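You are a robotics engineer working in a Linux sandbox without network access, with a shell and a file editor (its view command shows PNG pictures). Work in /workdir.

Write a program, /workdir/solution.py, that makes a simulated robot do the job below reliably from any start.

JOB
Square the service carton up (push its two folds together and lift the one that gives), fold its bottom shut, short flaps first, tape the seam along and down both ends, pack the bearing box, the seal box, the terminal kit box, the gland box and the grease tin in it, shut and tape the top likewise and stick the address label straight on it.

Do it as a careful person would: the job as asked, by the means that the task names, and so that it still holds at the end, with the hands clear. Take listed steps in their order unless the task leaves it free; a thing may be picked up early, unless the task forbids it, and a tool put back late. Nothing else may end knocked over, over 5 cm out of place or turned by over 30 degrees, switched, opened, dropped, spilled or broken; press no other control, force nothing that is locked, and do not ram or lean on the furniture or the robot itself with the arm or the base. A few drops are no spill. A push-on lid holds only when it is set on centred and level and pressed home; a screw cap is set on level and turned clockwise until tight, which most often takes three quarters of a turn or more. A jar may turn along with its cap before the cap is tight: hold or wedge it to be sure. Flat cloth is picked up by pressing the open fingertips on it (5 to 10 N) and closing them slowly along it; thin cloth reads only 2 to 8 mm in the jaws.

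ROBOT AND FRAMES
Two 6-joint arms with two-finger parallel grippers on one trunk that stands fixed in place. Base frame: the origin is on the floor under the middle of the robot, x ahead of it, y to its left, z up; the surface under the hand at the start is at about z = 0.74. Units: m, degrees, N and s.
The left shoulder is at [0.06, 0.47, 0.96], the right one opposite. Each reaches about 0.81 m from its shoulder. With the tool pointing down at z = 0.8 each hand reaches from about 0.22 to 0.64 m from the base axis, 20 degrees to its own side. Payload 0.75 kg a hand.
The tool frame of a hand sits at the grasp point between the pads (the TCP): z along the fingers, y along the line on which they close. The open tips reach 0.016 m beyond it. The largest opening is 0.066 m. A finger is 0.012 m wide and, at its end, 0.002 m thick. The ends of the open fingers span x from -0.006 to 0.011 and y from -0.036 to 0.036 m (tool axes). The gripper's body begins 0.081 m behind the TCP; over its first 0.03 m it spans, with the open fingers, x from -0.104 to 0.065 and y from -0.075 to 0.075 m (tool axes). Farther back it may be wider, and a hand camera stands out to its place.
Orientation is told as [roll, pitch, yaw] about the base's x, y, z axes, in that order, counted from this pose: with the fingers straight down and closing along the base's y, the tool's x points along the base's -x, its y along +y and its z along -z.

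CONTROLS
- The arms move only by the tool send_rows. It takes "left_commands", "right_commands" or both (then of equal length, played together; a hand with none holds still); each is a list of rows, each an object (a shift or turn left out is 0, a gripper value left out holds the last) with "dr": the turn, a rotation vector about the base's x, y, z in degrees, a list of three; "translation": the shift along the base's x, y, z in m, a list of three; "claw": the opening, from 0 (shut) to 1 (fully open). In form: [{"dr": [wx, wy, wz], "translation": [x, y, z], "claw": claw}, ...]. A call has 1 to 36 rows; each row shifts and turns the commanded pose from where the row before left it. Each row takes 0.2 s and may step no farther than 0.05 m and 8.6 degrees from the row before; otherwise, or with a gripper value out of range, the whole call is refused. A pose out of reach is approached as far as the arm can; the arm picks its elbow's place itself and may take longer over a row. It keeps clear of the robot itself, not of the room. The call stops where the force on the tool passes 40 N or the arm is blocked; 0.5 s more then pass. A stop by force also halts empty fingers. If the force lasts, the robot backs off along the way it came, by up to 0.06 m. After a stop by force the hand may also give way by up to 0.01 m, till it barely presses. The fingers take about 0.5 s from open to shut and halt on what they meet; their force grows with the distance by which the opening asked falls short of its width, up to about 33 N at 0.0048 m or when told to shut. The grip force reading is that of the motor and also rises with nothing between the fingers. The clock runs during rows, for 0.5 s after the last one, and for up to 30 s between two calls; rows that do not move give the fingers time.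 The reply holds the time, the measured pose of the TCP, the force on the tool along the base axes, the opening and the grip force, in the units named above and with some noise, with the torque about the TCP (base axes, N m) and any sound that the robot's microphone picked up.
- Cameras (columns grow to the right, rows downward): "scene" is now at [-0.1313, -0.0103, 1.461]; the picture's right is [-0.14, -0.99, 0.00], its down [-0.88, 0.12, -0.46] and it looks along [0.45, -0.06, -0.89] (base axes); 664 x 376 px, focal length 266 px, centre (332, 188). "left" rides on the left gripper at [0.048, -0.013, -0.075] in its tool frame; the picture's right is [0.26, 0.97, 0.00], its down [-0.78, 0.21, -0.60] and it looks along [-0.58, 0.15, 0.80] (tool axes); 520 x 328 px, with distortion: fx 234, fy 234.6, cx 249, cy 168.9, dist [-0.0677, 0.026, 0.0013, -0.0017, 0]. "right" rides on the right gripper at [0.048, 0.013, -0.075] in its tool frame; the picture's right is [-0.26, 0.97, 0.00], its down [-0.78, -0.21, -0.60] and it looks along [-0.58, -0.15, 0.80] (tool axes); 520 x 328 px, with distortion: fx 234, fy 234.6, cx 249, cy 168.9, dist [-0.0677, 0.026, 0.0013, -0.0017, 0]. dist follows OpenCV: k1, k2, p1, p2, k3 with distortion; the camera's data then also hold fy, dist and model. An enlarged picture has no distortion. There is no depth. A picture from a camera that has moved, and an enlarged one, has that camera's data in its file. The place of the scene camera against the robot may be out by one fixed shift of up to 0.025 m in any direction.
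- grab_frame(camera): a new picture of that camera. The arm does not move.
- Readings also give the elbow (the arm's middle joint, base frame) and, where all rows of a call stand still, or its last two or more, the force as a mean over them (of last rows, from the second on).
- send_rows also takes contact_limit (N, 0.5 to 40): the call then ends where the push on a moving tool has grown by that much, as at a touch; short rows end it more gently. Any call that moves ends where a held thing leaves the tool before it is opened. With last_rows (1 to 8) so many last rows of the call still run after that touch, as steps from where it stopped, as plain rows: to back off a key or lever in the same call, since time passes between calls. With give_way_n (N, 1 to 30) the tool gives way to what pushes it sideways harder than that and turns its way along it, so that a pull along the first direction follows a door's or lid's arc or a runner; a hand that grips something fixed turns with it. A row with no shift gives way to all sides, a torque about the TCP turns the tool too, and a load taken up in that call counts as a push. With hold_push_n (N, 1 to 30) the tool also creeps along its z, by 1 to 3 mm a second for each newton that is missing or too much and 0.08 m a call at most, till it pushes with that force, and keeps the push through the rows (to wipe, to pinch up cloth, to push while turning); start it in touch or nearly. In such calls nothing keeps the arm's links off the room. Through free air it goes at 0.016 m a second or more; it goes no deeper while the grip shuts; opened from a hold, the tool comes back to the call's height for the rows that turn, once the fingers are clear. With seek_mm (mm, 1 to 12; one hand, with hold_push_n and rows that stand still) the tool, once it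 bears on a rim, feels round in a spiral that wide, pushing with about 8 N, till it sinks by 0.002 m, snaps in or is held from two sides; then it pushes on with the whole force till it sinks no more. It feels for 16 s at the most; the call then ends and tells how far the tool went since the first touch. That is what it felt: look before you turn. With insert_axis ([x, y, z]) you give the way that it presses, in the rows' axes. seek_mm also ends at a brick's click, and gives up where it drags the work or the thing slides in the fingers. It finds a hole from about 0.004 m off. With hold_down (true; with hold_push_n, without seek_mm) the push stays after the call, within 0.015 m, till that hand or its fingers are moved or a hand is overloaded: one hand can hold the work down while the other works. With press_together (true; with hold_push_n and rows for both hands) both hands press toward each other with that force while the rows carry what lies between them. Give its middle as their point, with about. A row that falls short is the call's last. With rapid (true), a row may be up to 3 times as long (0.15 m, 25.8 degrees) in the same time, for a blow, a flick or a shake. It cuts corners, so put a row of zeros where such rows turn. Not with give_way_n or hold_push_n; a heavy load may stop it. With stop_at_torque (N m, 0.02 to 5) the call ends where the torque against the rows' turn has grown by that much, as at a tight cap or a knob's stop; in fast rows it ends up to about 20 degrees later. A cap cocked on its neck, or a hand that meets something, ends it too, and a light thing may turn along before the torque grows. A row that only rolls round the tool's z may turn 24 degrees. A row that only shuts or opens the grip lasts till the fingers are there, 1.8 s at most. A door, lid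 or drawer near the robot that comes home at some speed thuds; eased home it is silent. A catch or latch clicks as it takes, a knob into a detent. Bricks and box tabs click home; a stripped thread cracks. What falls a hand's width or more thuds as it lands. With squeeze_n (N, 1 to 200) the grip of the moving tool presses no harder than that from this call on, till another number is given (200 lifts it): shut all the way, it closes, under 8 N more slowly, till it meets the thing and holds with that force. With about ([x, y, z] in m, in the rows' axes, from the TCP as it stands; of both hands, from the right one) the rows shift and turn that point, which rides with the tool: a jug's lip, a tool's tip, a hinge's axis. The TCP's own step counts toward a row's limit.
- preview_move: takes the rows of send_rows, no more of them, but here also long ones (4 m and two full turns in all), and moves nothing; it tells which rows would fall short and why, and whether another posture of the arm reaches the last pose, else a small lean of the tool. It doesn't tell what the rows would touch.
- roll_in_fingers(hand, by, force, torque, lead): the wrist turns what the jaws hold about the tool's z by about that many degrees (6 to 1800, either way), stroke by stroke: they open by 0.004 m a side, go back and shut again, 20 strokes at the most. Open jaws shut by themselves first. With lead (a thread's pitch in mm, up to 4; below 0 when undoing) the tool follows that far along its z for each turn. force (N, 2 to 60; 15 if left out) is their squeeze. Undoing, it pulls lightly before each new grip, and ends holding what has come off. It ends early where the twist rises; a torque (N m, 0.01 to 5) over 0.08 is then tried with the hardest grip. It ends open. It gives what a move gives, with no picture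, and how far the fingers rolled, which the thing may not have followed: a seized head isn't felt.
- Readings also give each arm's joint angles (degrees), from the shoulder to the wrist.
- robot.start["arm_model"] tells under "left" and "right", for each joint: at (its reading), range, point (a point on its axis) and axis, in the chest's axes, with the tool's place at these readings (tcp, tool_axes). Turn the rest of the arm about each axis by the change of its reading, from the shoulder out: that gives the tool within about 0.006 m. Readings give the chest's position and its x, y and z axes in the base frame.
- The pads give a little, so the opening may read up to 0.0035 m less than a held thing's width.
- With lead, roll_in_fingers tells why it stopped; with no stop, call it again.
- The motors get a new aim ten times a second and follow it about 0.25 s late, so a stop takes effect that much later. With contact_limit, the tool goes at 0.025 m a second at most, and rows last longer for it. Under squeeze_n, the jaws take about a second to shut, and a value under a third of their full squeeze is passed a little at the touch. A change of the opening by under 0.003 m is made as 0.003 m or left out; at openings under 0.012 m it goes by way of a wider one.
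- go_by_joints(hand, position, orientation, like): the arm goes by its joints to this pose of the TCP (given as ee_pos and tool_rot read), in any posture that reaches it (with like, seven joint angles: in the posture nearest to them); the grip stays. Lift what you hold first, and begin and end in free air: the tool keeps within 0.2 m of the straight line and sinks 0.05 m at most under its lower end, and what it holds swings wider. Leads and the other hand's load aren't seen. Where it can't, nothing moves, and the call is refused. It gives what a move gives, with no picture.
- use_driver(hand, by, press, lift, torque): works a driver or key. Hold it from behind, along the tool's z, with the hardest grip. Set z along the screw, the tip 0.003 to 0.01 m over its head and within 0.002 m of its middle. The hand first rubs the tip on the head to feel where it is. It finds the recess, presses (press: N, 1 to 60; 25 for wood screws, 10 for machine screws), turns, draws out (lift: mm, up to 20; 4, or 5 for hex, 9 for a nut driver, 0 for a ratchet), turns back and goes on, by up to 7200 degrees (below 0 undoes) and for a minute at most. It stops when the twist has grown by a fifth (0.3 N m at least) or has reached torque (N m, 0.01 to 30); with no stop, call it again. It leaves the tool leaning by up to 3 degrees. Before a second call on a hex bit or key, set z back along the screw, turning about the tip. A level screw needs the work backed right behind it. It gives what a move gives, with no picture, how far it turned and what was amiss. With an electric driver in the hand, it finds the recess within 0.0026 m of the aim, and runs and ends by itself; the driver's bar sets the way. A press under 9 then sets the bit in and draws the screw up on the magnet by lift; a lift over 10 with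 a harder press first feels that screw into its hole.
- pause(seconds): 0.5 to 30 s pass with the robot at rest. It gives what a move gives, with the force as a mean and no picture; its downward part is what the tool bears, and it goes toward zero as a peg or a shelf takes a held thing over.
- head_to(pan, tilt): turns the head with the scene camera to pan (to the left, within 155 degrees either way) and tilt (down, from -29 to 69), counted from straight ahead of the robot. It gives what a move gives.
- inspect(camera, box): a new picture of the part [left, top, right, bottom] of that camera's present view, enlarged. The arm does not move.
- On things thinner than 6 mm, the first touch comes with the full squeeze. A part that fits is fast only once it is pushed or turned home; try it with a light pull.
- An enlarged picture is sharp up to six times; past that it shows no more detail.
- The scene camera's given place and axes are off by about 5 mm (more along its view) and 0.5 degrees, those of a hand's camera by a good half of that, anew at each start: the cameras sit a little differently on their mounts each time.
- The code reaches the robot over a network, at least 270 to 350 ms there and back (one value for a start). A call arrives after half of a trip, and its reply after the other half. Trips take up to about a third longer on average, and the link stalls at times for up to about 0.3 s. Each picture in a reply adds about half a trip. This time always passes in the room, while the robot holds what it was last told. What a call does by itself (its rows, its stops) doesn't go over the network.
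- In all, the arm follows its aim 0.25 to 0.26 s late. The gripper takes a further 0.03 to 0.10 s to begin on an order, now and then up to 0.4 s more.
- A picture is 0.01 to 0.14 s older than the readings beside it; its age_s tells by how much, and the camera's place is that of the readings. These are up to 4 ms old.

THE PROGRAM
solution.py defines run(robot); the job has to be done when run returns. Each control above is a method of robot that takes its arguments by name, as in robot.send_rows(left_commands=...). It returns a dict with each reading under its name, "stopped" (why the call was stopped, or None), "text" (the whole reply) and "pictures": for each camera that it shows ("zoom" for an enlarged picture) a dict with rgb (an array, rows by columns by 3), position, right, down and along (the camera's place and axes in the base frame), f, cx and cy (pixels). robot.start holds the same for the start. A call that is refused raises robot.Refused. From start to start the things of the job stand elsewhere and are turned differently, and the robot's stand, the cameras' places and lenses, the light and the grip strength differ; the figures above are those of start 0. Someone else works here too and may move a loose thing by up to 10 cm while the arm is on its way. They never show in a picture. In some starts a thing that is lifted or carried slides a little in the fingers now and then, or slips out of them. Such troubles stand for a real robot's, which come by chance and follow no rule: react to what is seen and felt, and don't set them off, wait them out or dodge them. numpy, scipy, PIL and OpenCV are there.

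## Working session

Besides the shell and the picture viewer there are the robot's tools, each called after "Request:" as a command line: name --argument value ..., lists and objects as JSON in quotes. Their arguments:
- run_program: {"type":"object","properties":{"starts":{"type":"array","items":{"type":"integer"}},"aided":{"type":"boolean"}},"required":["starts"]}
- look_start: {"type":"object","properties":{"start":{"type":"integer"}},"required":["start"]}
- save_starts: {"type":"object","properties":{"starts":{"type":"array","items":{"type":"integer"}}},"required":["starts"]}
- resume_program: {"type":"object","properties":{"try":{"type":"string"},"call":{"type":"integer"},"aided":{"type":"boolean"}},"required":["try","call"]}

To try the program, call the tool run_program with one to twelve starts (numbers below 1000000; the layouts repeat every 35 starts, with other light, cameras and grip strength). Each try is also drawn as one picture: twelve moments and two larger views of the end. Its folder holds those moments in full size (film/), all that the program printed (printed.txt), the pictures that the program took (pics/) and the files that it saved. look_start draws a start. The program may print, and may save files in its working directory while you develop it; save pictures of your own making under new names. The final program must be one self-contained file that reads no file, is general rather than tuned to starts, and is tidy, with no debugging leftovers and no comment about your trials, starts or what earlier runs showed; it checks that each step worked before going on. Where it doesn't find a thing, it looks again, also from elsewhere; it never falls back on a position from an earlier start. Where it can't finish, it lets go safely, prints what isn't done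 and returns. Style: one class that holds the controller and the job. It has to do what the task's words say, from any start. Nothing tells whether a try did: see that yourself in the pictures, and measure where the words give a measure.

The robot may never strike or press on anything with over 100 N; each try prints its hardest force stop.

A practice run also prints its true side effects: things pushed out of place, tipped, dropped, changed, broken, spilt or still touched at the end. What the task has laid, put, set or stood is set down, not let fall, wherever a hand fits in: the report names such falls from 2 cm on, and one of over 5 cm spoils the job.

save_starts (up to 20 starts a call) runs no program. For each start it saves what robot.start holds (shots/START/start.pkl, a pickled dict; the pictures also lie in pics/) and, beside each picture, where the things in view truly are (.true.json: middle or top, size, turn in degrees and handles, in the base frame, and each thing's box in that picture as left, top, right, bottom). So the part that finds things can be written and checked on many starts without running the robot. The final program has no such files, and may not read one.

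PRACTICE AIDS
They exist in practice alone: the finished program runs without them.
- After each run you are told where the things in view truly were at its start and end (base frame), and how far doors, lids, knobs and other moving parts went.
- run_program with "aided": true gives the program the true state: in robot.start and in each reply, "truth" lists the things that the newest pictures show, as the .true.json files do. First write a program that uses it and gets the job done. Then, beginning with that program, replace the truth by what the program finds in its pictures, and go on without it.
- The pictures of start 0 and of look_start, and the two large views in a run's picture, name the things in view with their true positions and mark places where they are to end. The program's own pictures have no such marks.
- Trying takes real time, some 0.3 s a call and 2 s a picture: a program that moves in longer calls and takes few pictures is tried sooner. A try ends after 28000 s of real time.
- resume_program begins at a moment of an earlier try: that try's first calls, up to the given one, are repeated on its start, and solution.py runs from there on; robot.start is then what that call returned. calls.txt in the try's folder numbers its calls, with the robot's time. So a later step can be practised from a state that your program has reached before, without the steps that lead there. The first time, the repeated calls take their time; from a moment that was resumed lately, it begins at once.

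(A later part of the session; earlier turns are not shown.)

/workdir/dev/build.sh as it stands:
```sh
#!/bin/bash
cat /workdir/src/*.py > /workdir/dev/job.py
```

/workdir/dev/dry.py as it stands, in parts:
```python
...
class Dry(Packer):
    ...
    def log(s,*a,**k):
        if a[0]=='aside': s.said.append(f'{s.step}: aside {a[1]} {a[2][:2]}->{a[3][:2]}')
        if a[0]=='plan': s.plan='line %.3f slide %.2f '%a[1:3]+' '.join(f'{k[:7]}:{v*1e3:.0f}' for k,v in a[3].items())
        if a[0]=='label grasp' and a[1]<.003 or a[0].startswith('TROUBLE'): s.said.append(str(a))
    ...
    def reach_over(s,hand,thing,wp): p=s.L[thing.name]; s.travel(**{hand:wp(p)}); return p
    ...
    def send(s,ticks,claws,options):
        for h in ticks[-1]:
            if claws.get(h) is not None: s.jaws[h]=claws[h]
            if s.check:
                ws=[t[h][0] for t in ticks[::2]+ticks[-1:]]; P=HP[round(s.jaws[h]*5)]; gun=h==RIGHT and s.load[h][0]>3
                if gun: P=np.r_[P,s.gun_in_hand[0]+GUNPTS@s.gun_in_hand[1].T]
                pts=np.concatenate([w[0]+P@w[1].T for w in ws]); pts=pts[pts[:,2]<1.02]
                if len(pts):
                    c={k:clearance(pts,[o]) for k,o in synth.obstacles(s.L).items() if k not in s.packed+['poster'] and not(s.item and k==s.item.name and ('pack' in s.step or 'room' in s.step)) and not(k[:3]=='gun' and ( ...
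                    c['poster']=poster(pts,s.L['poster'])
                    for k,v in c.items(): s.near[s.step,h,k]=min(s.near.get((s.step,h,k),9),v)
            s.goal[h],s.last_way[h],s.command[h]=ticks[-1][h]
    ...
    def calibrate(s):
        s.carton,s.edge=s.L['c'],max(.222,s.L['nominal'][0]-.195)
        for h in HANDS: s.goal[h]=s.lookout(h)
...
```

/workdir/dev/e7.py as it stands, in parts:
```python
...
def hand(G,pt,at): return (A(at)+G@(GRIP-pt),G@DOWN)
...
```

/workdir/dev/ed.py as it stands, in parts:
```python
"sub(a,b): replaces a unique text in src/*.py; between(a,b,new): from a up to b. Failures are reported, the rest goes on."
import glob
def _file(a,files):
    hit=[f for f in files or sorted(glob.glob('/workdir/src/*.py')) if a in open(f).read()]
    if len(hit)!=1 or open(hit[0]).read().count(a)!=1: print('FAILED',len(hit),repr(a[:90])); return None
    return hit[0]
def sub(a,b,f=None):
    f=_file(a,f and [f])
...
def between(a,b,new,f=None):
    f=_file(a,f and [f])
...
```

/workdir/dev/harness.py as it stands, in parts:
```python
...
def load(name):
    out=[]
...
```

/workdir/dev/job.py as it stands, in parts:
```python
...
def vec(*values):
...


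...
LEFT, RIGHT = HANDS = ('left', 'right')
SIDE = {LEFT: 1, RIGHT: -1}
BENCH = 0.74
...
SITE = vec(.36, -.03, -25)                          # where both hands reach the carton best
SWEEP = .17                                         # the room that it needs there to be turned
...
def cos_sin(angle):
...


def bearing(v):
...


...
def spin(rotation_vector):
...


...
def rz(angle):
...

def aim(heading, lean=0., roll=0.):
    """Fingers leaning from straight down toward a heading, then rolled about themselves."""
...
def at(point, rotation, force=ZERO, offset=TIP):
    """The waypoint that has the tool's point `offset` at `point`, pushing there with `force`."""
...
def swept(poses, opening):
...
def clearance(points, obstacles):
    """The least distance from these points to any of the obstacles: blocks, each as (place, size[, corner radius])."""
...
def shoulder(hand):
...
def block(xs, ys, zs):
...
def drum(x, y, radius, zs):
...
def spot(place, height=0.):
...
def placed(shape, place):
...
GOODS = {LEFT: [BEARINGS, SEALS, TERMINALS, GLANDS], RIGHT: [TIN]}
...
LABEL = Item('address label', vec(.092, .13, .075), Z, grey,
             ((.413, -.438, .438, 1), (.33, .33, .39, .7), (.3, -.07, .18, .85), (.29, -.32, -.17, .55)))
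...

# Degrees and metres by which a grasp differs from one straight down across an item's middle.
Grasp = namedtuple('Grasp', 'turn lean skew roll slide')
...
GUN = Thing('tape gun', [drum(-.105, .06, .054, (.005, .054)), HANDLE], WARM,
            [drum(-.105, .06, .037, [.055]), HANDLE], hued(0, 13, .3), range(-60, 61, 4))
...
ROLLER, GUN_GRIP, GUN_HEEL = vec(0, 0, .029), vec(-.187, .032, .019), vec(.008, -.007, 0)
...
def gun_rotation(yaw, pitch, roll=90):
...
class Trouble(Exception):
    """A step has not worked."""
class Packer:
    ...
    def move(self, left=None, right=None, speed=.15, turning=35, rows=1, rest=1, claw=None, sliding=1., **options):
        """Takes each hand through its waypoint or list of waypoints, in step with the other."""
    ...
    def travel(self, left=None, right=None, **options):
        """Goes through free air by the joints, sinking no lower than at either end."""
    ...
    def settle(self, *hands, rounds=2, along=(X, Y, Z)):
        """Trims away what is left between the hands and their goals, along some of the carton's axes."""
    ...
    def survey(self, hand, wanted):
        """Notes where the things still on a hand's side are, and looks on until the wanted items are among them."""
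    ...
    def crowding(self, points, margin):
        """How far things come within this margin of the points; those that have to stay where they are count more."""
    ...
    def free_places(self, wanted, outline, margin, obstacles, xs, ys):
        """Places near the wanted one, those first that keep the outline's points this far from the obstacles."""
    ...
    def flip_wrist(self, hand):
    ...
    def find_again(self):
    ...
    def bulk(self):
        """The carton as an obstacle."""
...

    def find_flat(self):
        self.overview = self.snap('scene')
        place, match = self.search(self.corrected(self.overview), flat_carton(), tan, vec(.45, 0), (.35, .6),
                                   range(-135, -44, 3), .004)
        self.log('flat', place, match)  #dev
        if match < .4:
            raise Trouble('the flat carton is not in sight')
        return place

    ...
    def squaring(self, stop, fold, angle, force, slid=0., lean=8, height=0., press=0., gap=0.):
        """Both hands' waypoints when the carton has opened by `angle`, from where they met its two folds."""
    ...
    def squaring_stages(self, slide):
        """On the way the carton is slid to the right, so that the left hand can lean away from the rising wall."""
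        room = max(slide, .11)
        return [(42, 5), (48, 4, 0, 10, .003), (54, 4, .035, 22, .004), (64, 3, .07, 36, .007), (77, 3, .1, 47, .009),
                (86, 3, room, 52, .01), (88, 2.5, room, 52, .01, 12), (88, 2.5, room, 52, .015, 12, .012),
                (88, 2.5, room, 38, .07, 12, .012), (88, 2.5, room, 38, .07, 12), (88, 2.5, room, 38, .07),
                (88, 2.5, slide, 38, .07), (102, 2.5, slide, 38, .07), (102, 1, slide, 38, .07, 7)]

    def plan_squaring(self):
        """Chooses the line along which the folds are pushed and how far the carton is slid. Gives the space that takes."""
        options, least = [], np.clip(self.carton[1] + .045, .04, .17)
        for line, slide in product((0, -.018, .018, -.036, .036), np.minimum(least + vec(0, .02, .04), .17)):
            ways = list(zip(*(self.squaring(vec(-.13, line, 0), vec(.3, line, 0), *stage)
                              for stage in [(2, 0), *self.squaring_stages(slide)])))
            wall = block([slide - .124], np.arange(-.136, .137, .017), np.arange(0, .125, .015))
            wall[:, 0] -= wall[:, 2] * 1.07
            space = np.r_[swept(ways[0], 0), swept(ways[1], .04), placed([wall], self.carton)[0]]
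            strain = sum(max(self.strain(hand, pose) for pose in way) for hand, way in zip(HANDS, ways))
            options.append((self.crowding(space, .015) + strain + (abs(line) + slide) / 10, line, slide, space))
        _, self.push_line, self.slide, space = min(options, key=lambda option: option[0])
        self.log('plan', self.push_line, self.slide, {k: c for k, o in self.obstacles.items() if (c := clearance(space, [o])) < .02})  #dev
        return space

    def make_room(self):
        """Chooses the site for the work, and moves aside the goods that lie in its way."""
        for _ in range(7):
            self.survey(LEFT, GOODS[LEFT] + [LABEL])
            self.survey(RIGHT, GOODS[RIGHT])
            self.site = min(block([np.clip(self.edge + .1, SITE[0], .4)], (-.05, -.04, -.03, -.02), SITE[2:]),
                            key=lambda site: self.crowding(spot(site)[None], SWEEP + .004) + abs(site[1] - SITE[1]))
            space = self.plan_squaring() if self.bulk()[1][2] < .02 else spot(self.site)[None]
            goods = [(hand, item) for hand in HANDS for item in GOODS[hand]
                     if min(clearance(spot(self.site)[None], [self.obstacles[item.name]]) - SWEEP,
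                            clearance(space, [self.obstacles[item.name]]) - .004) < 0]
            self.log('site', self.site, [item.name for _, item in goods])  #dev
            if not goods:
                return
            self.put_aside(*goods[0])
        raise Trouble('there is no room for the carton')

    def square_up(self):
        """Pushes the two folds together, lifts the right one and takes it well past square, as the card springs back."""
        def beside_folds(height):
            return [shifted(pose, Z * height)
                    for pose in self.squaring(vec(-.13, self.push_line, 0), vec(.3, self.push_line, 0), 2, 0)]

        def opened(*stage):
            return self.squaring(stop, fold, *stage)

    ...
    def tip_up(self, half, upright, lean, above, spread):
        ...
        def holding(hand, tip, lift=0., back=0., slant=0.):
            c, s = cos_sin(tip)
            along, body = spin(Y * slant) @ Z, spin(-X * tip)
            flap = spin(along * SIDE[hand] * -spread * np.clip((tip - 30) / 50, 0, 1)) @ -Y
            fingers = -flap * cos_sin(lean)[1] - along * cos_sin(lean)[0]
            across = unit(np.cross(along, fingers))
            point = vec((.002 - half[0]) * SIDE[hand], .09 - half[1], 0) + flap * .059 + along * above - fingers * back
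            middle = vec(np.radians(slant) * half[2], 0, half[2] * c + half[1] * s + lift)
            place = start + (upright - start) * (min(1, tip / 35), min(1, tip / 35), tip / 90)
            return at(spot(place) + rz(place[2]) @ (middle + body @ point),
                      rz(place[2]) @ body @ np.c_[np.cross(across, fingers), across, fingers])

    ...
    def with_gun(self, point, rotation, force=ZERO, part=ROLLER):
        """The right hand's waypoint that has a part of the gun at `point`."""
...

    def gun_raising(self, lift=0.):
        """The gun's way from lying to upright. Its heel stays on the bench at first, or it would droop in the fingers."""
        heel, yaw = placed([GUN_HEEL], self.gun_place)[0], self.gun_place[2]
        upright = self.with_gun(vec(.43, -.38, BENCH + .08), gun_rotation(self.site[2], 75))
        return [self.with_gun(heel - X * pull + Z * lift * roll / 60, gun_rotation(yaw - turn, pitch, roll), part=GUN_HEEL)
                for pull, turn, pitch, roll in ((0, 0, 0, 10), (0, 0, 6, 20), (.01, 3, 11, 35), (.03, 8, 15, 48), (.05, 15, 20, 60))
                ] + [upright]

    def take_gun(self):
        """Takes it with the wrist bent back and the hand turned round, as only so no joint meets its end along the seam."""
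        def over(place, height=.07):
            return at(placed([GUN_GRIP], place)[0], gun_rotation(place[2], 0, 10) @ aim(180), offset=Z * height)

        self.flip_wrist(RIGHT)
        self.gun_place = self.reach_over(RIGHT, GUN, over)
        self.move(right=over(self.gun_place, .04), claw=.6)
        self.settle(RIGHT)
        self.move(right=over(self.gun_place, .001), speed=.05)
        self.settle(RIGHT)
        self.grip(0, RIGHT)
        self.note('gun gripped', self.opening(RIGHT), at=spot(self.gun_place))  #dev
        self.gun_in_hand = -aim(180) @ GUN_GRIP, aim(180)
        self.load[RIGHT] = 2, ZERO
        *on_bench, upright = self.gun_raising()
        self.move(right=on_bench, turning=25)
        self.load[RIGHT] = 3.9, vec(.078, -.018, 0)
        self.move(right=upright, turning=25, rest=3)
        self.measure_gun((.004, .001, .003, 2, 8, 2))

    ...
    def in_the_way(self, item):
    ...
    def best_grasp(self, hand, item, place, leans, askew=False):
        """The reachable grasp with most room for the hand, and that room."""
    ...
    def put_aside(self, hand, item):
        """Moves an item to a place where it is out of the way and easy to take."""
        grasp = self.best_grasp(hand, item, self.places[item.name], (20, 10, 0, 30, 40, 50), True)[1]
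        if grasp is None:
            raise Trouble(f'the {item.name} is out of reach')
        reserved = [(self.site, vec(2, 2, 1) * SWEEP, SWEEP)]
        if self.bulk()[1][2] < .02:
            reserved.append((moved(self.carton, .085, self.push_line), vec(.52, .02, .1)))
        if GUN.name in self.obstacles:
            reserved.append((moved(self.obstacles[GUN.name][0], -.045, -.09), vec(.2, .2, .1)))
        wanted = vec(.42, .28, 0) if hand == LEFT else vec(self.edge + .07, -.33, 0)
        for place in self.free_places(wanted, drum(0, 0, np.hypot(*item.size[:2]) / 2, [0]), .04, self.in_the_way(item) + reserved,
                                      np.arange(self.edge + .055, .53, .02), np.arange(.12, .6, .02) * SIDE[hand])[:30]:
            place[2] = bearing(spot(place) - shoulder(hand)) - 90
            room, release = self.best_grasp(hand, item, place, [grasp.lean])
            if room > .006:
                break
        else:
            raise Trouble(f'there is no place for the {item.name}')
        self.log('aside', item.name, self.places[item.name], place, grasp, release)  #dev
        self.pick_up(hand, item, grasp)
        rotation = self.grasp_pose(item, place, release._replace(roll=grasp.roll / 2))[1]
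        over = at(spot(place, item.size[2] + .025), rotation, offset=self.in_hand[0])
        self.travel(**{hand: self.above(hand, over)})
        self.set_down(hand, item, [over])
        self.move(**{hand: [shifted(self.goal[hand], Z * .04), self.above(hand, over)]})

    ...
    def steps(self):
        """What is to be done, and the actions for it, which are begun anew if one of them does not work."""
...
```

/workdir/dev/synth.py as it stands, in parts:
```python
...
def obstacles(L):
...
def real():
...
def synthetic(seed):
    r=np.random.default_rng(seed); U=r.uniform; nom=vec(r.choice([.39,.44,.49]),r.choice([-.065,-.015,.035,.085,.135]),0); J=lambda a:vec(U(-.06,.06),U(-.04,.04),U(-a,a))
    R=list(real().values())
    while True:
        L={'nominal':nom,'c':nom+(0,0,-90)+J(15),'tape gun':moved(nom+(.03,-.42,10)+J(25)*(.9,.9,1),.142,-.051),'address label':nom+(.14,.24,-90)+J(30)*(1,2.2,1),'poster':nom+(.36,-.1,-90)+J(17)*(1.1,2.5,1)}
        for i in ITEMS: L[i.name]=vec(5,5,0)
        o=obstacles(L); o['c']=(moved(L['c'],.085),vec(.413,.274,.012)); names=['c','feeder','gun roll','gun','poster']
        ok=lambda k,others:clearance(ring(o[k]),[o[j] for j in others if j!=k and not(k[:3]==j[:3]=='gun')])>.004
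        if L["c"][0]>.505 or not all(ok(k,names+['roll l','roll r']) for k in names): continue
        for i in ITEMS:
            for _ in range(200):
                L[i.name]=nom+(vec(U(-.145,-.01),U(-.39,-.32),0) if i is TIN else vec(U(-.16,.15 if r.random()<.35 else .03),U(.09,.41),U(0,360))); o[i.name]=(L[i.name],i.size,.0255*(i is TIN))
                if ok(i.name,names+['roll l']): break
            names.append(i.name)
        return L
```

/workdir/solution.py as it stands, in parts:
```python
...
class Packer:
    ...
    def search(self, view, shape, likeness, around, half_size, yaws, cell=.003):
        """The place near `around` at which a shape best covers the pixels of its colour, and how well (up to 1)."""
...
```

```bash
cd /workdir; cat > /tmp/e3.py <<'EOF'
from ed import *
between("    def gun_raising(self","        self.flip_wrist(RIGHT)\n        self.gun_place",'''    def over_gun(self, place, height=.07):
        """The hand's waypoint over the lying gun's handle, leaning to the right as little as its wrist allows."""
        def over(roll, height):
            return at(placed([GUN_GRIP], place)[0], gun_rotation(place[2], 0, roll) @ aim(180), offset=Z * height)

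        return over(min((10, 14, 18), key=lambda roll: sum(self.strain(RIGHT, over(roll, up), 3) for up in (0, .07))), height)

    def gun_raising(self, lift=0.):
        """The gun's way from lying to upright. Its heel stays on the bench at first, or it would droop in the fingers."""
        heel, yaw = placed([GUN_HEEL], self.gun_place)[0], self.gun_place[2]
        pull, turn = max(.05, heel[0] - .56), (yaw - self.site[2]) / 2
        first = np.degrees(np.arccos(-self.over_gun(self.gun_place)[1][2, 2]))
        return [self.with_gun(heel - X * pull * share + Z * lift * roll / 60, gun_rotation(yaw - turn * share, pitch, roll), part=GUN_HEEL)
                for share, pitch, roll in ((0, 0, first), (0, 6, first + 10), (.2, 11, 37), (.55, 15, 48), (1, 20, 60))
                ] + [self.with_gun(vec(.43, -.38, BENCH + .08), gun_rotation(self.site[2], 75))]

    def take_gun(self):
        """Takes it with the wrist bent back and the hand turned round, as only so no joint meets its end along the seam."""
''')
sub("self.reach_over(RIGHT, GUN, over)","self.reach_over(RIGHT, GUN, self.over_gun)")
sub("right=over(self.gun_place, .04)","right=self.over_gun(self.gun_place, .04)")
sub("right=over(self.gun_place, .001)","right=self.over_gun(self.gun_place, .001)")
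sub("""[(42, 5), (48, 4, 0, 10, .003), (54, 4, .035, 22, .004), (64, 3, .07, 36, .007), (77, 3, .1, 47, .009),""",
"""[(42, 5), (48, 4, .01, 10, .003), (54, 4, .04, 18, .004), (64, 3, .08, 31, .007), (77, 3, .11, 44, .009),""")
between("    def plan_squaring(self):","    def square_up(self):",'''    def plan_squaring(self):
        """The best line to push the folds along and the way to slide the carton, with their cost and the space they take."""
        plans, least = [], np.clip(self.carton[1] + .045, .04, .17)
        for line, slide in product((0, -.018, .018, -.036, .036), (least, min(least + .035, .17))):
            ways = list(zip(*(self.squaring(vec(-.13, line, 0), vec(.3, line, 0), *stage)
                              for stage in [(2, 0), *self.squaring_stages(slide)[1::2]])))
            wall = block([slide - .124], np.arange(-.136, .137, .017), np.arange(0, .125, .015))
            wall[:, 0] -= wall[:, 2] * 1.07
            space = np.r_[swept(ways[0], 0), swept(ways[1], .04), placed([wall], self.carton)[0]]
            strain = sum(max(self.strain(hand, pose) for pose in way) for hand, way in zip(HANDS, ways))
            cost = self.crowding(space, .012) + strain + (abs(line) + slide - least) / 10 + max(0, self.carton[2] + 82) / 100
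            plans.append(Plan(cost, line, slide, space))
        return min(plans, key=lambda plan: plan.cost)

    def place_for_squaring(self):
        """Where the flat carton is best squared up: where it lies, unless that is cramped."""
        def cost(place):
            self.carton = place
            rim = placed([block(np.linspace(-.122, .292, 20), np.linspace(-.137, .137, 14), [0])], place)[0]
            return self.plan_squaring().cost + self.crowding(rim, .008) + .02 + np.linalg.norm((place - start) * (1, 1, .002)) / 5

        start, best = self.carton, self.plan_squaring().cost
        places = block(np.maximum(start[0] - vec(0, .03, .06), self.edge + .11), start[1] + vec(-.03, 0, .025, .05), (start[2], -90))
        costs = [cost(place) for place in places] if best > .035 else [best]
        self.carton = start
        return places[np.argmin(costs)] if min(costs) < best else start

    def drag_flat(self, end):
        """Slides the flat carton under one fingertip of each hand."""
        def on_top(place, height=0.):
            turn = rz(place[2])
            return [at(spot(place, .009 + height) + turn @ X * (.085 - .11 * SIDE[hand]),
                       turn @ aim(90 - 90 * SIDE[hand], 20, -90 * SIDE[hand]), -Z * 6 * (height == 0)) for hand in HANDS]

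        self.travel(*on_top(self.carton, .08), claw=0)
        self.move(*on_top(self.carton, .015), speed=.06)
        self.settle(*HANDS)
        self.move(*on_top(self.carton), rows=4)
        self.move(*on_top(end), speed=.02, turning=8)
        self.settle(*HANDS, rounds=1, along=(X, Y))
        self.move(*on_top(end, .08), speed=.05)
        self.carton = end
        self.find_again()

    def make_room(self):
        """Chooses where the work is to be done, and moves aside the goods that lie in its way."""
        for _ in range(8):
            self.survey(LEFT, GOODS[LEFT] + [LABEL])
            self.survey(RIGHT, GOODS[RIGHT])
            self.site = min(block([np.clip(self.edge + .1, SITE[0], .4)], (-.05, -.04, -.03, -.02), SITE[2:]),
                            key=lambda site: self.crowding(spot(site)[None], SWEEP + .004) + abs(site[1] - SITE[1]))
            spaces = [(spot(self.site)[None], SWEEP)]
            if self.lies_flat():
                if (place := self.place_for_squaring()) is not self.carton:
                    self.log('drag', self.carton, place)  #dev
                    self.drag_flat(place)
                    continue
                _, self.push_line, self.slide, space = self.plan_squaring()
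                self.log('plan', self.push_line, self.slide, {k: c for k, o in self.obstacles.items() if (c := clearance(space, [o])) < .02})  #dev
                spaces.append((space, .004))
            goods = [(hand, item) for hand in HANDS for item in GOODS[hand]
                     if any(clearance(points, [self.obstacles[item.name]]) < margin for points, margin in spaces)]
            self.log('site', self.site, [item.name for _, item in goods])  #dev
            if not goods:
                return
            self.put_aside(*goods[0])
        raise Trouble('there is no room for the carton')

''')
sub("""    def find_flat(self):""","""    def lies_flat(self):
        return self.bulk()[1][2] < .02

    def find_flat(self):""")
sub("        if self.bulk()[1][2] < .02:\n            reserved","        if self.lies_flat():\n            reserved")
sub("# Degrees and metres by which","Plan = namedtuple('Plan', 'cost line slide space')\n\n# Degrees and metres by which")
between("        grasp = self.best_grasp(hand, item, self.places[item.name], (20, 10","        if grasp is None:","        room, grasp = self.best_grasp(hand, item, self.places[item.name], (20, 10, 0, 30, 40, 50), True)\n")
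sub("""            room, release = self.best_grasp(hand, item, place, [grasp.lean])
            if room > .006:""","""            room_there, release = self.best_grasp(hand, item, place, [grasp.lean])
            if release and room_there > min(room, .01) - .005:""")
f='/workdir/dev/dry.py'
sub("gun=h==RIGHT and s.load[h][0]>3","gun=h==RIGHT and s.load[h][0]>1.5",f=f)
sub("        if a[0]=='plan'","        if a[0]=='drag': s.said.append(f'drag {a[1]} by {a[2]-a[1]}')\n        if a[0]=='plan'",f=f)
EOF
PYTHONPATH=dev python3 /tmp/e3.py; sed -i 's/nom+(.03,-.42,10)+J(25)\*(.9,.9,1)/nom+(.04,-.42,10)+J(25)*(.75,.9,1)/' dev/synth.py; time OMP_NUM_THREADS=1 python3 dev/dry.py -c | cut -c1-250 | grep -v "^pack_\|^tape\|gunT\|backT";  OMP_NUM_THREADS=1 python3 dev/dry.py -c -q -s 40 | cut -c1-250| grep -v "^pack_\|^tape\|gunT\|backT"
```

```text
0 site [ 0.36 -0.03] line -0.036 slide 0.06 bearing:12 grease :19 | drag [  0.383   0.018 -87.   ] by [-0.028  0.     0.   ]
1 site [ 0.36 -0.03] line -0.036 slide 0.08 address:15 roll on:19 | drag [  0.436  -0.015 -88.   ] by [ 0.  0. -2.]
2 site [ 0.36 -0.03] line 0.000 slide 0.14  | make_room: aside grease tin [ 0.361 -0.211]->[ 0.3  -0.24]
3 site [ 0.36 -0.04] line -0.036 slide 0.04 termina:11 address:20 grease :14 tape gu:9 | drag [  0.383  -0.044 -78.   ] by [ -0.03    0.025 -12.   ] ; pack_seals: aside seal box [0.471 0.362]->[0.437 0.28 ] ; ('label grasp', np.float64(0.001602735265
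4 site [ 0.36 -0.03] line 0.000 slide 0.10 termina:11 address:15 roll on:18 | make_room: aside bearing box [0.237 0.078]->[0.497 0.3  ]
5 site [ 0.395 -0.03 ] line -0.036 slide 0.04 grease :15 | make_room: aside bearing box [0.411 0.154]->[0.37 0.2 ]
7 site [ 0.36 -0.04] line 0.036 slide 0.05 gland b:13 roll on:18 | drag [  0.382  -0.019 -77.   ] by [  0.      0.025 -13.   ] ; FAIL make_room there is no place for the gland box [988, 1524]
10 site [ 0.36 -0.05] line -0.018 slide 0.04 address:15 grease :6 | pack_bearings: aside bearing box [0.328 0.156]->[0.44 0.3 ] ; pack_glands: aside gland box [0.634 0.267]->[0.42 0.28]
12 site [ 0.36 -0.03] line -0.036 slide 0.08 address:20 | 
14 site [ 0.395 -0.04 ] line -0.036 slide 0.04 address:15 | pack_bearings: aside bearing box [0.413 0.163]->[0.43 0.2 ] ; pack_glands: aside gland box [0.605 0.297]->[0.41 0.28]
16 site [ 0.395 -0.03 ] line -0.036 slide 0.04 address:15 | make_room: aside bearing box [0.336 0.121]->[0.49 0.28] ; pack_terminals: aside terminal kit box [0.491 0.163]->[0.49 0.24]
21 site [ 0.36 -0.03] line -0.036 slide 0.08 bearing:6 gland b:13 | 
22 site [ 0.36 -0.02] line 0.000 slide 0.17 termina:12 | 
23 site [ 0.36 -0.03] line -0.036 slide 0.05 termina:17 roll on:14 | drag [  0.39    0.035 -90.   ] by [ 0.   -0.03  0.  ]
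square_up               left   stretch 0.565 (10) margin 10 q2 (10)
square_up               right  stretch 0.571 (22) margin 21 q-5 (12)
turn_lengthwise         right  stretch 0.556 (16) margin 21 q6 (22)
take_gun                right  stretch 0.503 (22) margin 5 q-4 (5)
put_gun_back            right  stretch 0.503 (22) margin 5 q-4 (1)
open_front_flap         right  stretch 0.557 (16) margin 20 q-2 (5)
close_front_flap        right  stretch 0.562 (22) margin 25 q5 (22)
NEAR take_gun right grease tin 1 [(-9, 5)]
NEAR put_gun_back right grease tin 1 [(-4, 5)]
NEAR pack_glands left feeder 1 [(3, 10)]
129  | drag [  0.48   -0.102 -81.213] by [-0.06   0.    -8.787] ; FAIL make_room a pose is out of reach [978, 957]
132  | make_room: aside seal box [0.424 0.148]->[0.49 0.3 ] ; FAIL stand_up right out of reach [ 0.38  -0.313  0.882] 0.191 [  39.    4.  155. -144.   44.  175.] [1104, 1086]
137  | ('TROUBLE in fetch', Trouble('there is no place for the terminal kit box')) ; ('TROUBLE in fetch', Trouble('there is no place for the terminal kit box')) ; ('TROUBLE in fetch', Trouble('there is no place for the terminal kit box')) ; ('TROUBLE
make_room               left   stretch 0.590 (134) margin 5 q2 (134)
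make_room               right  stretch 0.569 (113) margin 11 q-5 (100)
square_up               right  stretch 0.602 (104) margin 8 q2 (104)
stand_up                left   stretch 0.595 (132) margin 6 q2 (132)
stand_up                right  stretch 0.536 (139) margin 1 q6 (132)
turn_lengthwise         right  stretch 0.556 (139) margin 22 q6 (101)
take_gun                right  stretch 0.508 (113) margin 4 q-4 (125)
put_gun_back            right  stretch 0.508 (113) margin 4 q-4 (124)
open_front_flap         right  stretch 0.557 (139) margin 20 q-2 (100)
close_front_flap        right  stretch 0.557 (139) margin 26 q5 (100)
NEAR pack_glands left feeder 1 [(1, 103)]
NEAR take_gun right grease tin 1 [(-2, 105)]
NEAR put_gun_back right grease tin 1 [(2, 105)]
NEAR lay_on_end left feeder 1 [(2, 130)]
real	0m37.680s
user	1m11.679s
sys	0m0.246s
```

```bash
cd /workdir; cat > /tmp/e4.py <<'EOF'
from ed import *
sub("""            flap = spin(along * SIDE[hand] * -spread * np.clip((tip - 30) / 50, 0, 1)) @ -Y
            fingers = -flap * cos_sin(lean)[1] - along * cos_sin(lean)[0]
""","""            flap, toward = (spin(along * SIDE[hand] * -np.interp(tip, (30, 80), (first, spread))) @ -Y for first in (0, 7))
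            fingers = -toward * cos_sin(lean)[1] - along * cos_sin(lean)[0]
""")
sub("turn @ X * (.085 - .11 * SIDE[hand]),","turn @ vec(.06 - .14 * SIDE[hand], -.03, 0),")
EOF
PYTHONPATH=dev python3 /tmp/e4.py; cat > /tmp/t.py <<'EOF'
import sys; sys.path.insert(0,'/workdir/dev')
from dry import *
R=synth.real()
for n in (21,23,0):
    s=Dry(R[n]); s.check=False; s.calibrate(); s.survey(LEFT,[]); s.survey(RIGHT,[]); slide=np.clip(s.carton[1] + .045, .04, .17)
    for line in (0,-.036):
        ways=list(zip(*(s.squaring(vec(-.13,line,0),vec(.3,line,0),*st) for st in [(2,0),*s.squaring_stages(slide)[1::2]])))
        print(n,line,[np.round([s.strain(h,p) for p in w],3) for h,w in zip(HANDS,ways)],{k:round(c,3) for k,o in s.obstacles.items() if (c:=clearance(np.r_[swept(ways[0],0),swept(ways[1],.04)],[o]))<.015})
class D(Dry):
    def best_grasp(s,h,it,p,*a):
        r=Dry.best_grasp(s,h,it,p,*a); s.k=getattr(s,'k',0)+1
        if s.k<5: print(it.name,p,r)
        return r
s=D(R[7]); s.check=False; s.calibrate()
try: s.make_room()
except Trouble as e: print(e)
EOF
python3 /tmp/t.py
```

```text
21 0 [array([0., 0., 0., 0., 0., 0., 0., 0.]), array([0., 0., 0., 0., 0., 0., 0., 0.])] {'bearing box': np.float64(0.004), 'roll on the gun': np.float64(0.002)}
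21 -0.036 [array([0., 0., 0., 0., 0., 0., 0., 0.]), array([0., 0., 0., 0., 0., 0., 0., 0.])] {'bearing box': np.float64(0.006), 'gland box': np.float64(0.013)}
23 0 [array([0., 0., 0., 0., 0., 0., 0., 0.]), array([0., 0., 0., 0., 0., 0., 0., 0.])] {'terminal kit box': np.float64(-0.006), 'roll on the gun': np.float64(0.002)}
23 -0.036 [array([0., 0., 0., 0., 0., 0., 0., 0.]), array([0., 0., 0., 0., 0., 0., 0., 0.])] {'terminal kit box': np.float64(-0.006)}
0 0 [array([0., 0., 0., 0., 0., 0., 0., 0.]), array([0., 0., 0., 0., 0., 0., 0., 0.])] {'bearing box': np.float64(0.006), 'grease tin': np.float64(-0.015)}
0 -0.036 [array([0., 0., 0., 0., 0., 0., 0., 0.]), array([0., 0., 0., 0., 0., 0., 0., 0.])] {'bearing box': np.float64(0.003), 'grease tin': np.float64(-0.003)}
gland box [  0.33    0.166 176.   ] (0.01, Grasp(turn=90, lean=20, skew=0, roll=0, slide=0))
gland box [   0.34     0.38  -107.819] (0, None)
gland box [   0.34     0.36  -111.448] (0, None)
gland box [   0.36     0.4   -103.134] (0, None)
there is no place for the gland box
```

```bash
cd /workdir; cat > /tmp/e5.py <<'EOF'
from ed import *
sub("* SIDE[hand])[:30]:","* SIDE[hand])[:120]:")
EOF
PYTHONPATH=dev python3 /tmp/e5.py;  OMP_NUM_THREADS=1 python3 dev/dry.py -c 7 | cut -c1-450 | head -1;  OMP_NUM_THREADS=1 python3 dev/dry.py -c -q -s 60 | cut -c1-200| grep -v "^pack_\|^tape\|gunT\|backT"
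python3 dev/go.py
```

```text
7 site [ 0.36 -0.03] line 0.036 slide 0.05 gland b:13 roll on:18 | drag [  0.382  -0.019 -77.   ] by [  0.      0.025 -13.   ] ; make_room: aside gland box [0.33  0.166]->[0.32 0.18] ; ('TROUBLE in fetch', Trouble('there is no place for the terminal kit box')) ; ('TROUBLE in fetch', Trouble('there is no place for the terminal kit box')) ; ('TROUBLE in fetch', Trouble('there is no place for the 
132  | make_room: aside seal box [0.424 0.148]->[0.49 0.3 ] ; FAIL stand_up right out of reach [ 0.34  -0.33   0.903] 0.143 [  37.   -9.  164. -154.   40.  177.] [1104, 1084]
137  | ('TROUBLE in fetch', Trouble('there is no place for the terminal kit box')) ; ('TROUBLE in fetch', Trouble('there is no place for the terminal kit box')) ; ('TROUBLE in fetch', Trouble('there i
149  | ('TROUBLE in fetch', Trouble('there is no place for the seal box')) ; ('TROUBLE in fetch', Trouble('there is no place for the seal box')) ; ('TROUBLE in fetch', Trouble('there is no place for t
make_room               left   stretch 0.565 (129) margin 12 q-5 (102)
square_up               left   stretch 0.560 (153) margin 11 q-5 (128)
square_up               right  stretch 0.602 (104) margin 8 q2 (104)
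stand_up                left   stretch 0.566 (132) margin 17 q-2 (132)
stand_up                right  stretch 0.536 (159) margin 2 q6 (129)
turn_lengthwise         right  stretch 0.556 (159) margin 22 q6 (101)
take_gun                right  stretch 0.552 (153) margin 3 q-4 (153)
put_gun_back            right  stretch 0.552 (153) margin 3 q-4 (153)
open_front_flap         right  stretch 0.557 (159) margin 20 q-2 (100)
close_front_flap        right  stretch 0.557 (159) margin 26 q5 (100)
NEAR pack_glands left feeder 1 [(1, 103)]
NEAR take_gun right grease tin 4 [(-7, 144), (-5, 129), (-2, 105), (-1, 153)]
NEAR put_gun_back right grease tin 4 [(-4, 144), (-3, 129), (1, 153), (2, 105)]
NEAR lay_on_end left feeder 2 [(1, 148), (2, 130)]
NEAR make_room left feeder 1 [(0, 148)]
```

```bash
cd /workdir; cat > /tmp/e6.py <<'EOF'
from ed import *
sub("for first in (0, 7))","\n                            for first in (0, 7 * (hand == LEFT)))")
sub("@ -Y \n","@ -Y\n")
sub("np.clip(self.carton[1] + .045, .04, .17)","np.clip(self.carton[1] + .045, .02, .17)")
sub("""            cost = self.crowding(space, .012) + strain + (abs(line) + slide - least) / 10 + max(0, self.carton[2] + 82) / 100
""","""            strain += max(0, self.carton[2] + 82) / 100 + max(0, slide - self.carton[1] - .11)      # in standing it up
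            cost = self.crowding(space, .012) + strain + (abs(line) + slide - least) / 10
""")
EOF
PYTHONPATH=dev python3 /tmp/e6.py; cat > /tmp/t.py <<'EOF'
import sys; sys.path.insert(0,'/workdir/dev')
from dry import *
class D(Dry):
    def best_grasp(s,h,it,p,*a):
        r=Dry.best_grasp(s,h,it,p,*a)
        if len(a)>1: print(it.name,p,r); s.k=0; s.all=[]
        elif len(a[0])==1: s.all.append(round(r[0],3))
        return r
    def withdraw(s,h): print(s.all[:30]); raise SystemExit
for L in (synth.real()[7],synth.synthetic(37),synth.synthetic(49)):
  s=D(L); s.check=False
  try:
    for act in (x for _,*acts in s.steps() for x in acts): s.step=act.__name__; act()
  except SystemExit: pass
EOF
python3 /tmp/t.py
```

```text
gland box [  0.33    0.166 176.   ] (0.01, Grasp(turn=90, lean=20, skew=0, roll=0, slide=0))
terminal kit box [0.567 0.087 3.   ] (0.01, Grasp(turn=270, lean=40, skew=0, roll=0, slide=0))
[0, 0, 0, 0, 0, 0, 0, 0, 0, 0, 0, 0, 0, 0, 0, 0, 0, 0, 0, 0, 0, 0, 0, 0, 0, 0, 0, 0, 0, 0]
terminal kit box [  0.427   0.332 195.328] (np.float64(0.009678782300118649), Grasp(turn=90, lean=50, skew=20, roll=0, slide=0))
[0, 0, 0, 0, 0, 0, 0, 0, 0, 0, 0, 0, 0, 0, 0, 0, 0, 0, 0, 0, 0, 0, 0, 0, 0, 0, 0, 0, 0, 0]
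seal box [  0.236   0.107 302.21 ] (np.float64(0.008000000000000007), Grasp(turn=270, lean=30, skew=20, roll=0, slide=0))
[0, 0, 0, 0, 0, 0, 0, 0, 0, 0, 0, 0, 0, 0, 0, 0, 0, 0, 0, 0, 0, 0, 0, 0, 0, 0, 0, 0, 0, 0]
```

```bash
cd /workdir; cat > /tmp/e7.py <<'EOF'
from ed import *
between("        for place in self.free_places(wanted, drum(","        else:\n            raise Trouble(f'there is no place for","""        places = self.free_places(wanted, drum(0, 0, np.hypot(*item.size[:2]) / 2, [0]), .04, self.in_the_way(item) + reserved,
                                  np.arange(self.edge + .055, .53, .02), np.arange(.12, .6, .02) * SIDE[hand])
        for place, turn in product(places[:120], (-90, -120, -60, -150)):
            place[2] = bearing(spot(place) - shoulder(hand)) + turn
            room_there, release = self.best_grasp(hand, item, place, [grasp.lean])
            if release and room_there > min(room, .01) - .005 and self.best_grasp(hand, item, place, (15, 20, 25))[0] > .005:
                break
""")
EOF
PYTHONPATH=dev python3 /tmp/e7.py;  OMP_NUM_THREADS=1 python3 dev/dry.py -c -q | cut -c1-350 | grep -v "^pack_\|^tape\|gunT\|backT";  OMP_NUM_THREADS=1 python3 dev/dry.py -c -q -s 60 | cut -c1-200| grep -v "^pack_\|^tape\|gunT\|backT"; python3 dev/go.py
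```

```text
square_up               left   stretch 0.565 (10) margin 10 q2 (10)
square_up               right  stretch 0.571 (22) margin 21 q-5 (12)
turn_lengthwise         right  stretch 0.556 (16) margin 21 q6 (22)
take_gun                right  stretch 0.503 (22) margin 5 q-4 (5)
put_gun_back            right  stretch 0.503 (22) margin 5 q-4 (1)
open_front_flap         right  stretch 0.557 (16) margin 20 q-2 (5)
close_front_flap        right  stretch 0.562 (22) margin 25 q5 (22)
NEAR take_gun right grease tin 1 [(-9, 5)]
NEAR put_gun_back right grease tin 1 [(-4, 5)]
NEAR pack_glands left feeder 1 [(3, 10)]
make_room               left   stretch 0.565 (129) margin 12 q-5 (102)
square_up               left   stretch 0.560 (153) margin 11 q-5 (128)
square_up               right  stretch 0.602 (104) margin 8 q2 (104)
stand_up                right  stretch 0.536 (159) margin 6 q6 (132)
turn_lengthwise         right  stretch 0.556 (159) margin 22 q6 (101)
take_gun                right  stretch 0.552 (153) margin 3 q-4 (153)
put_gun_back            right  stretch 0.552 (153) margin 3 q-4 (132)
open_front_flap         right  stretch 0.557 (159) margin 20 q-2 (100)
close_front_flap        right  stretch 0.557 (159) margin 26 q5 (100)
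NEAR pack_glands left feeder 1 [(1, 103)]
NEAR take_gun right grease tin 4 [(-7, 144), (-5, 129), (-2, 105), (-1, 153)]
NEAR put_gun_back right grease tin 4 [(-4, 144), (-3, 129), (1, 153), (2, 105)]
NEAR lay_on_end left feeder 2 [(1, 148), (2, 130)]
NEAR make_room left feeder 1 [(0, 148)]
NEAR pack_terminals left platform 1 [(1, 149)]
```

```bash
cd /workdir; python3 dev/go.py; tail -3 solution.py; cat > dev/sum.py <<'EOF'
"sum.py try [pattern]: one block per start with the notable log lines"
import sys,glob,re
pat=sys.argv[2] if len(sys.argv)>2 else r'TROUBLE|STOP|drag|aside|END|Error'
for d in sorted(glob.glob(f'/workdir/runs/{sys.argv[1]}*/'),key=lambda d:int(re.search(r'start(\d+)',d)[1])):
    step=''; print('==',d.split('/')[-2])
    try: L=open(d+'dbg.txt').read().split('\n')
    except Exception: continue
    for l in L:
        if 'STEP' in l: step=' '.join(l.split()[2:4])
        elif re.search(pat,l): print(f' ({step})',l[:int(sys.argv[3]) if len(sys.argv)>3 else 190])
EOF
```

```text
def run(robot):
    Dev.out=open('dbg.txt','w'); drive(robot,None,0,0,99)
```

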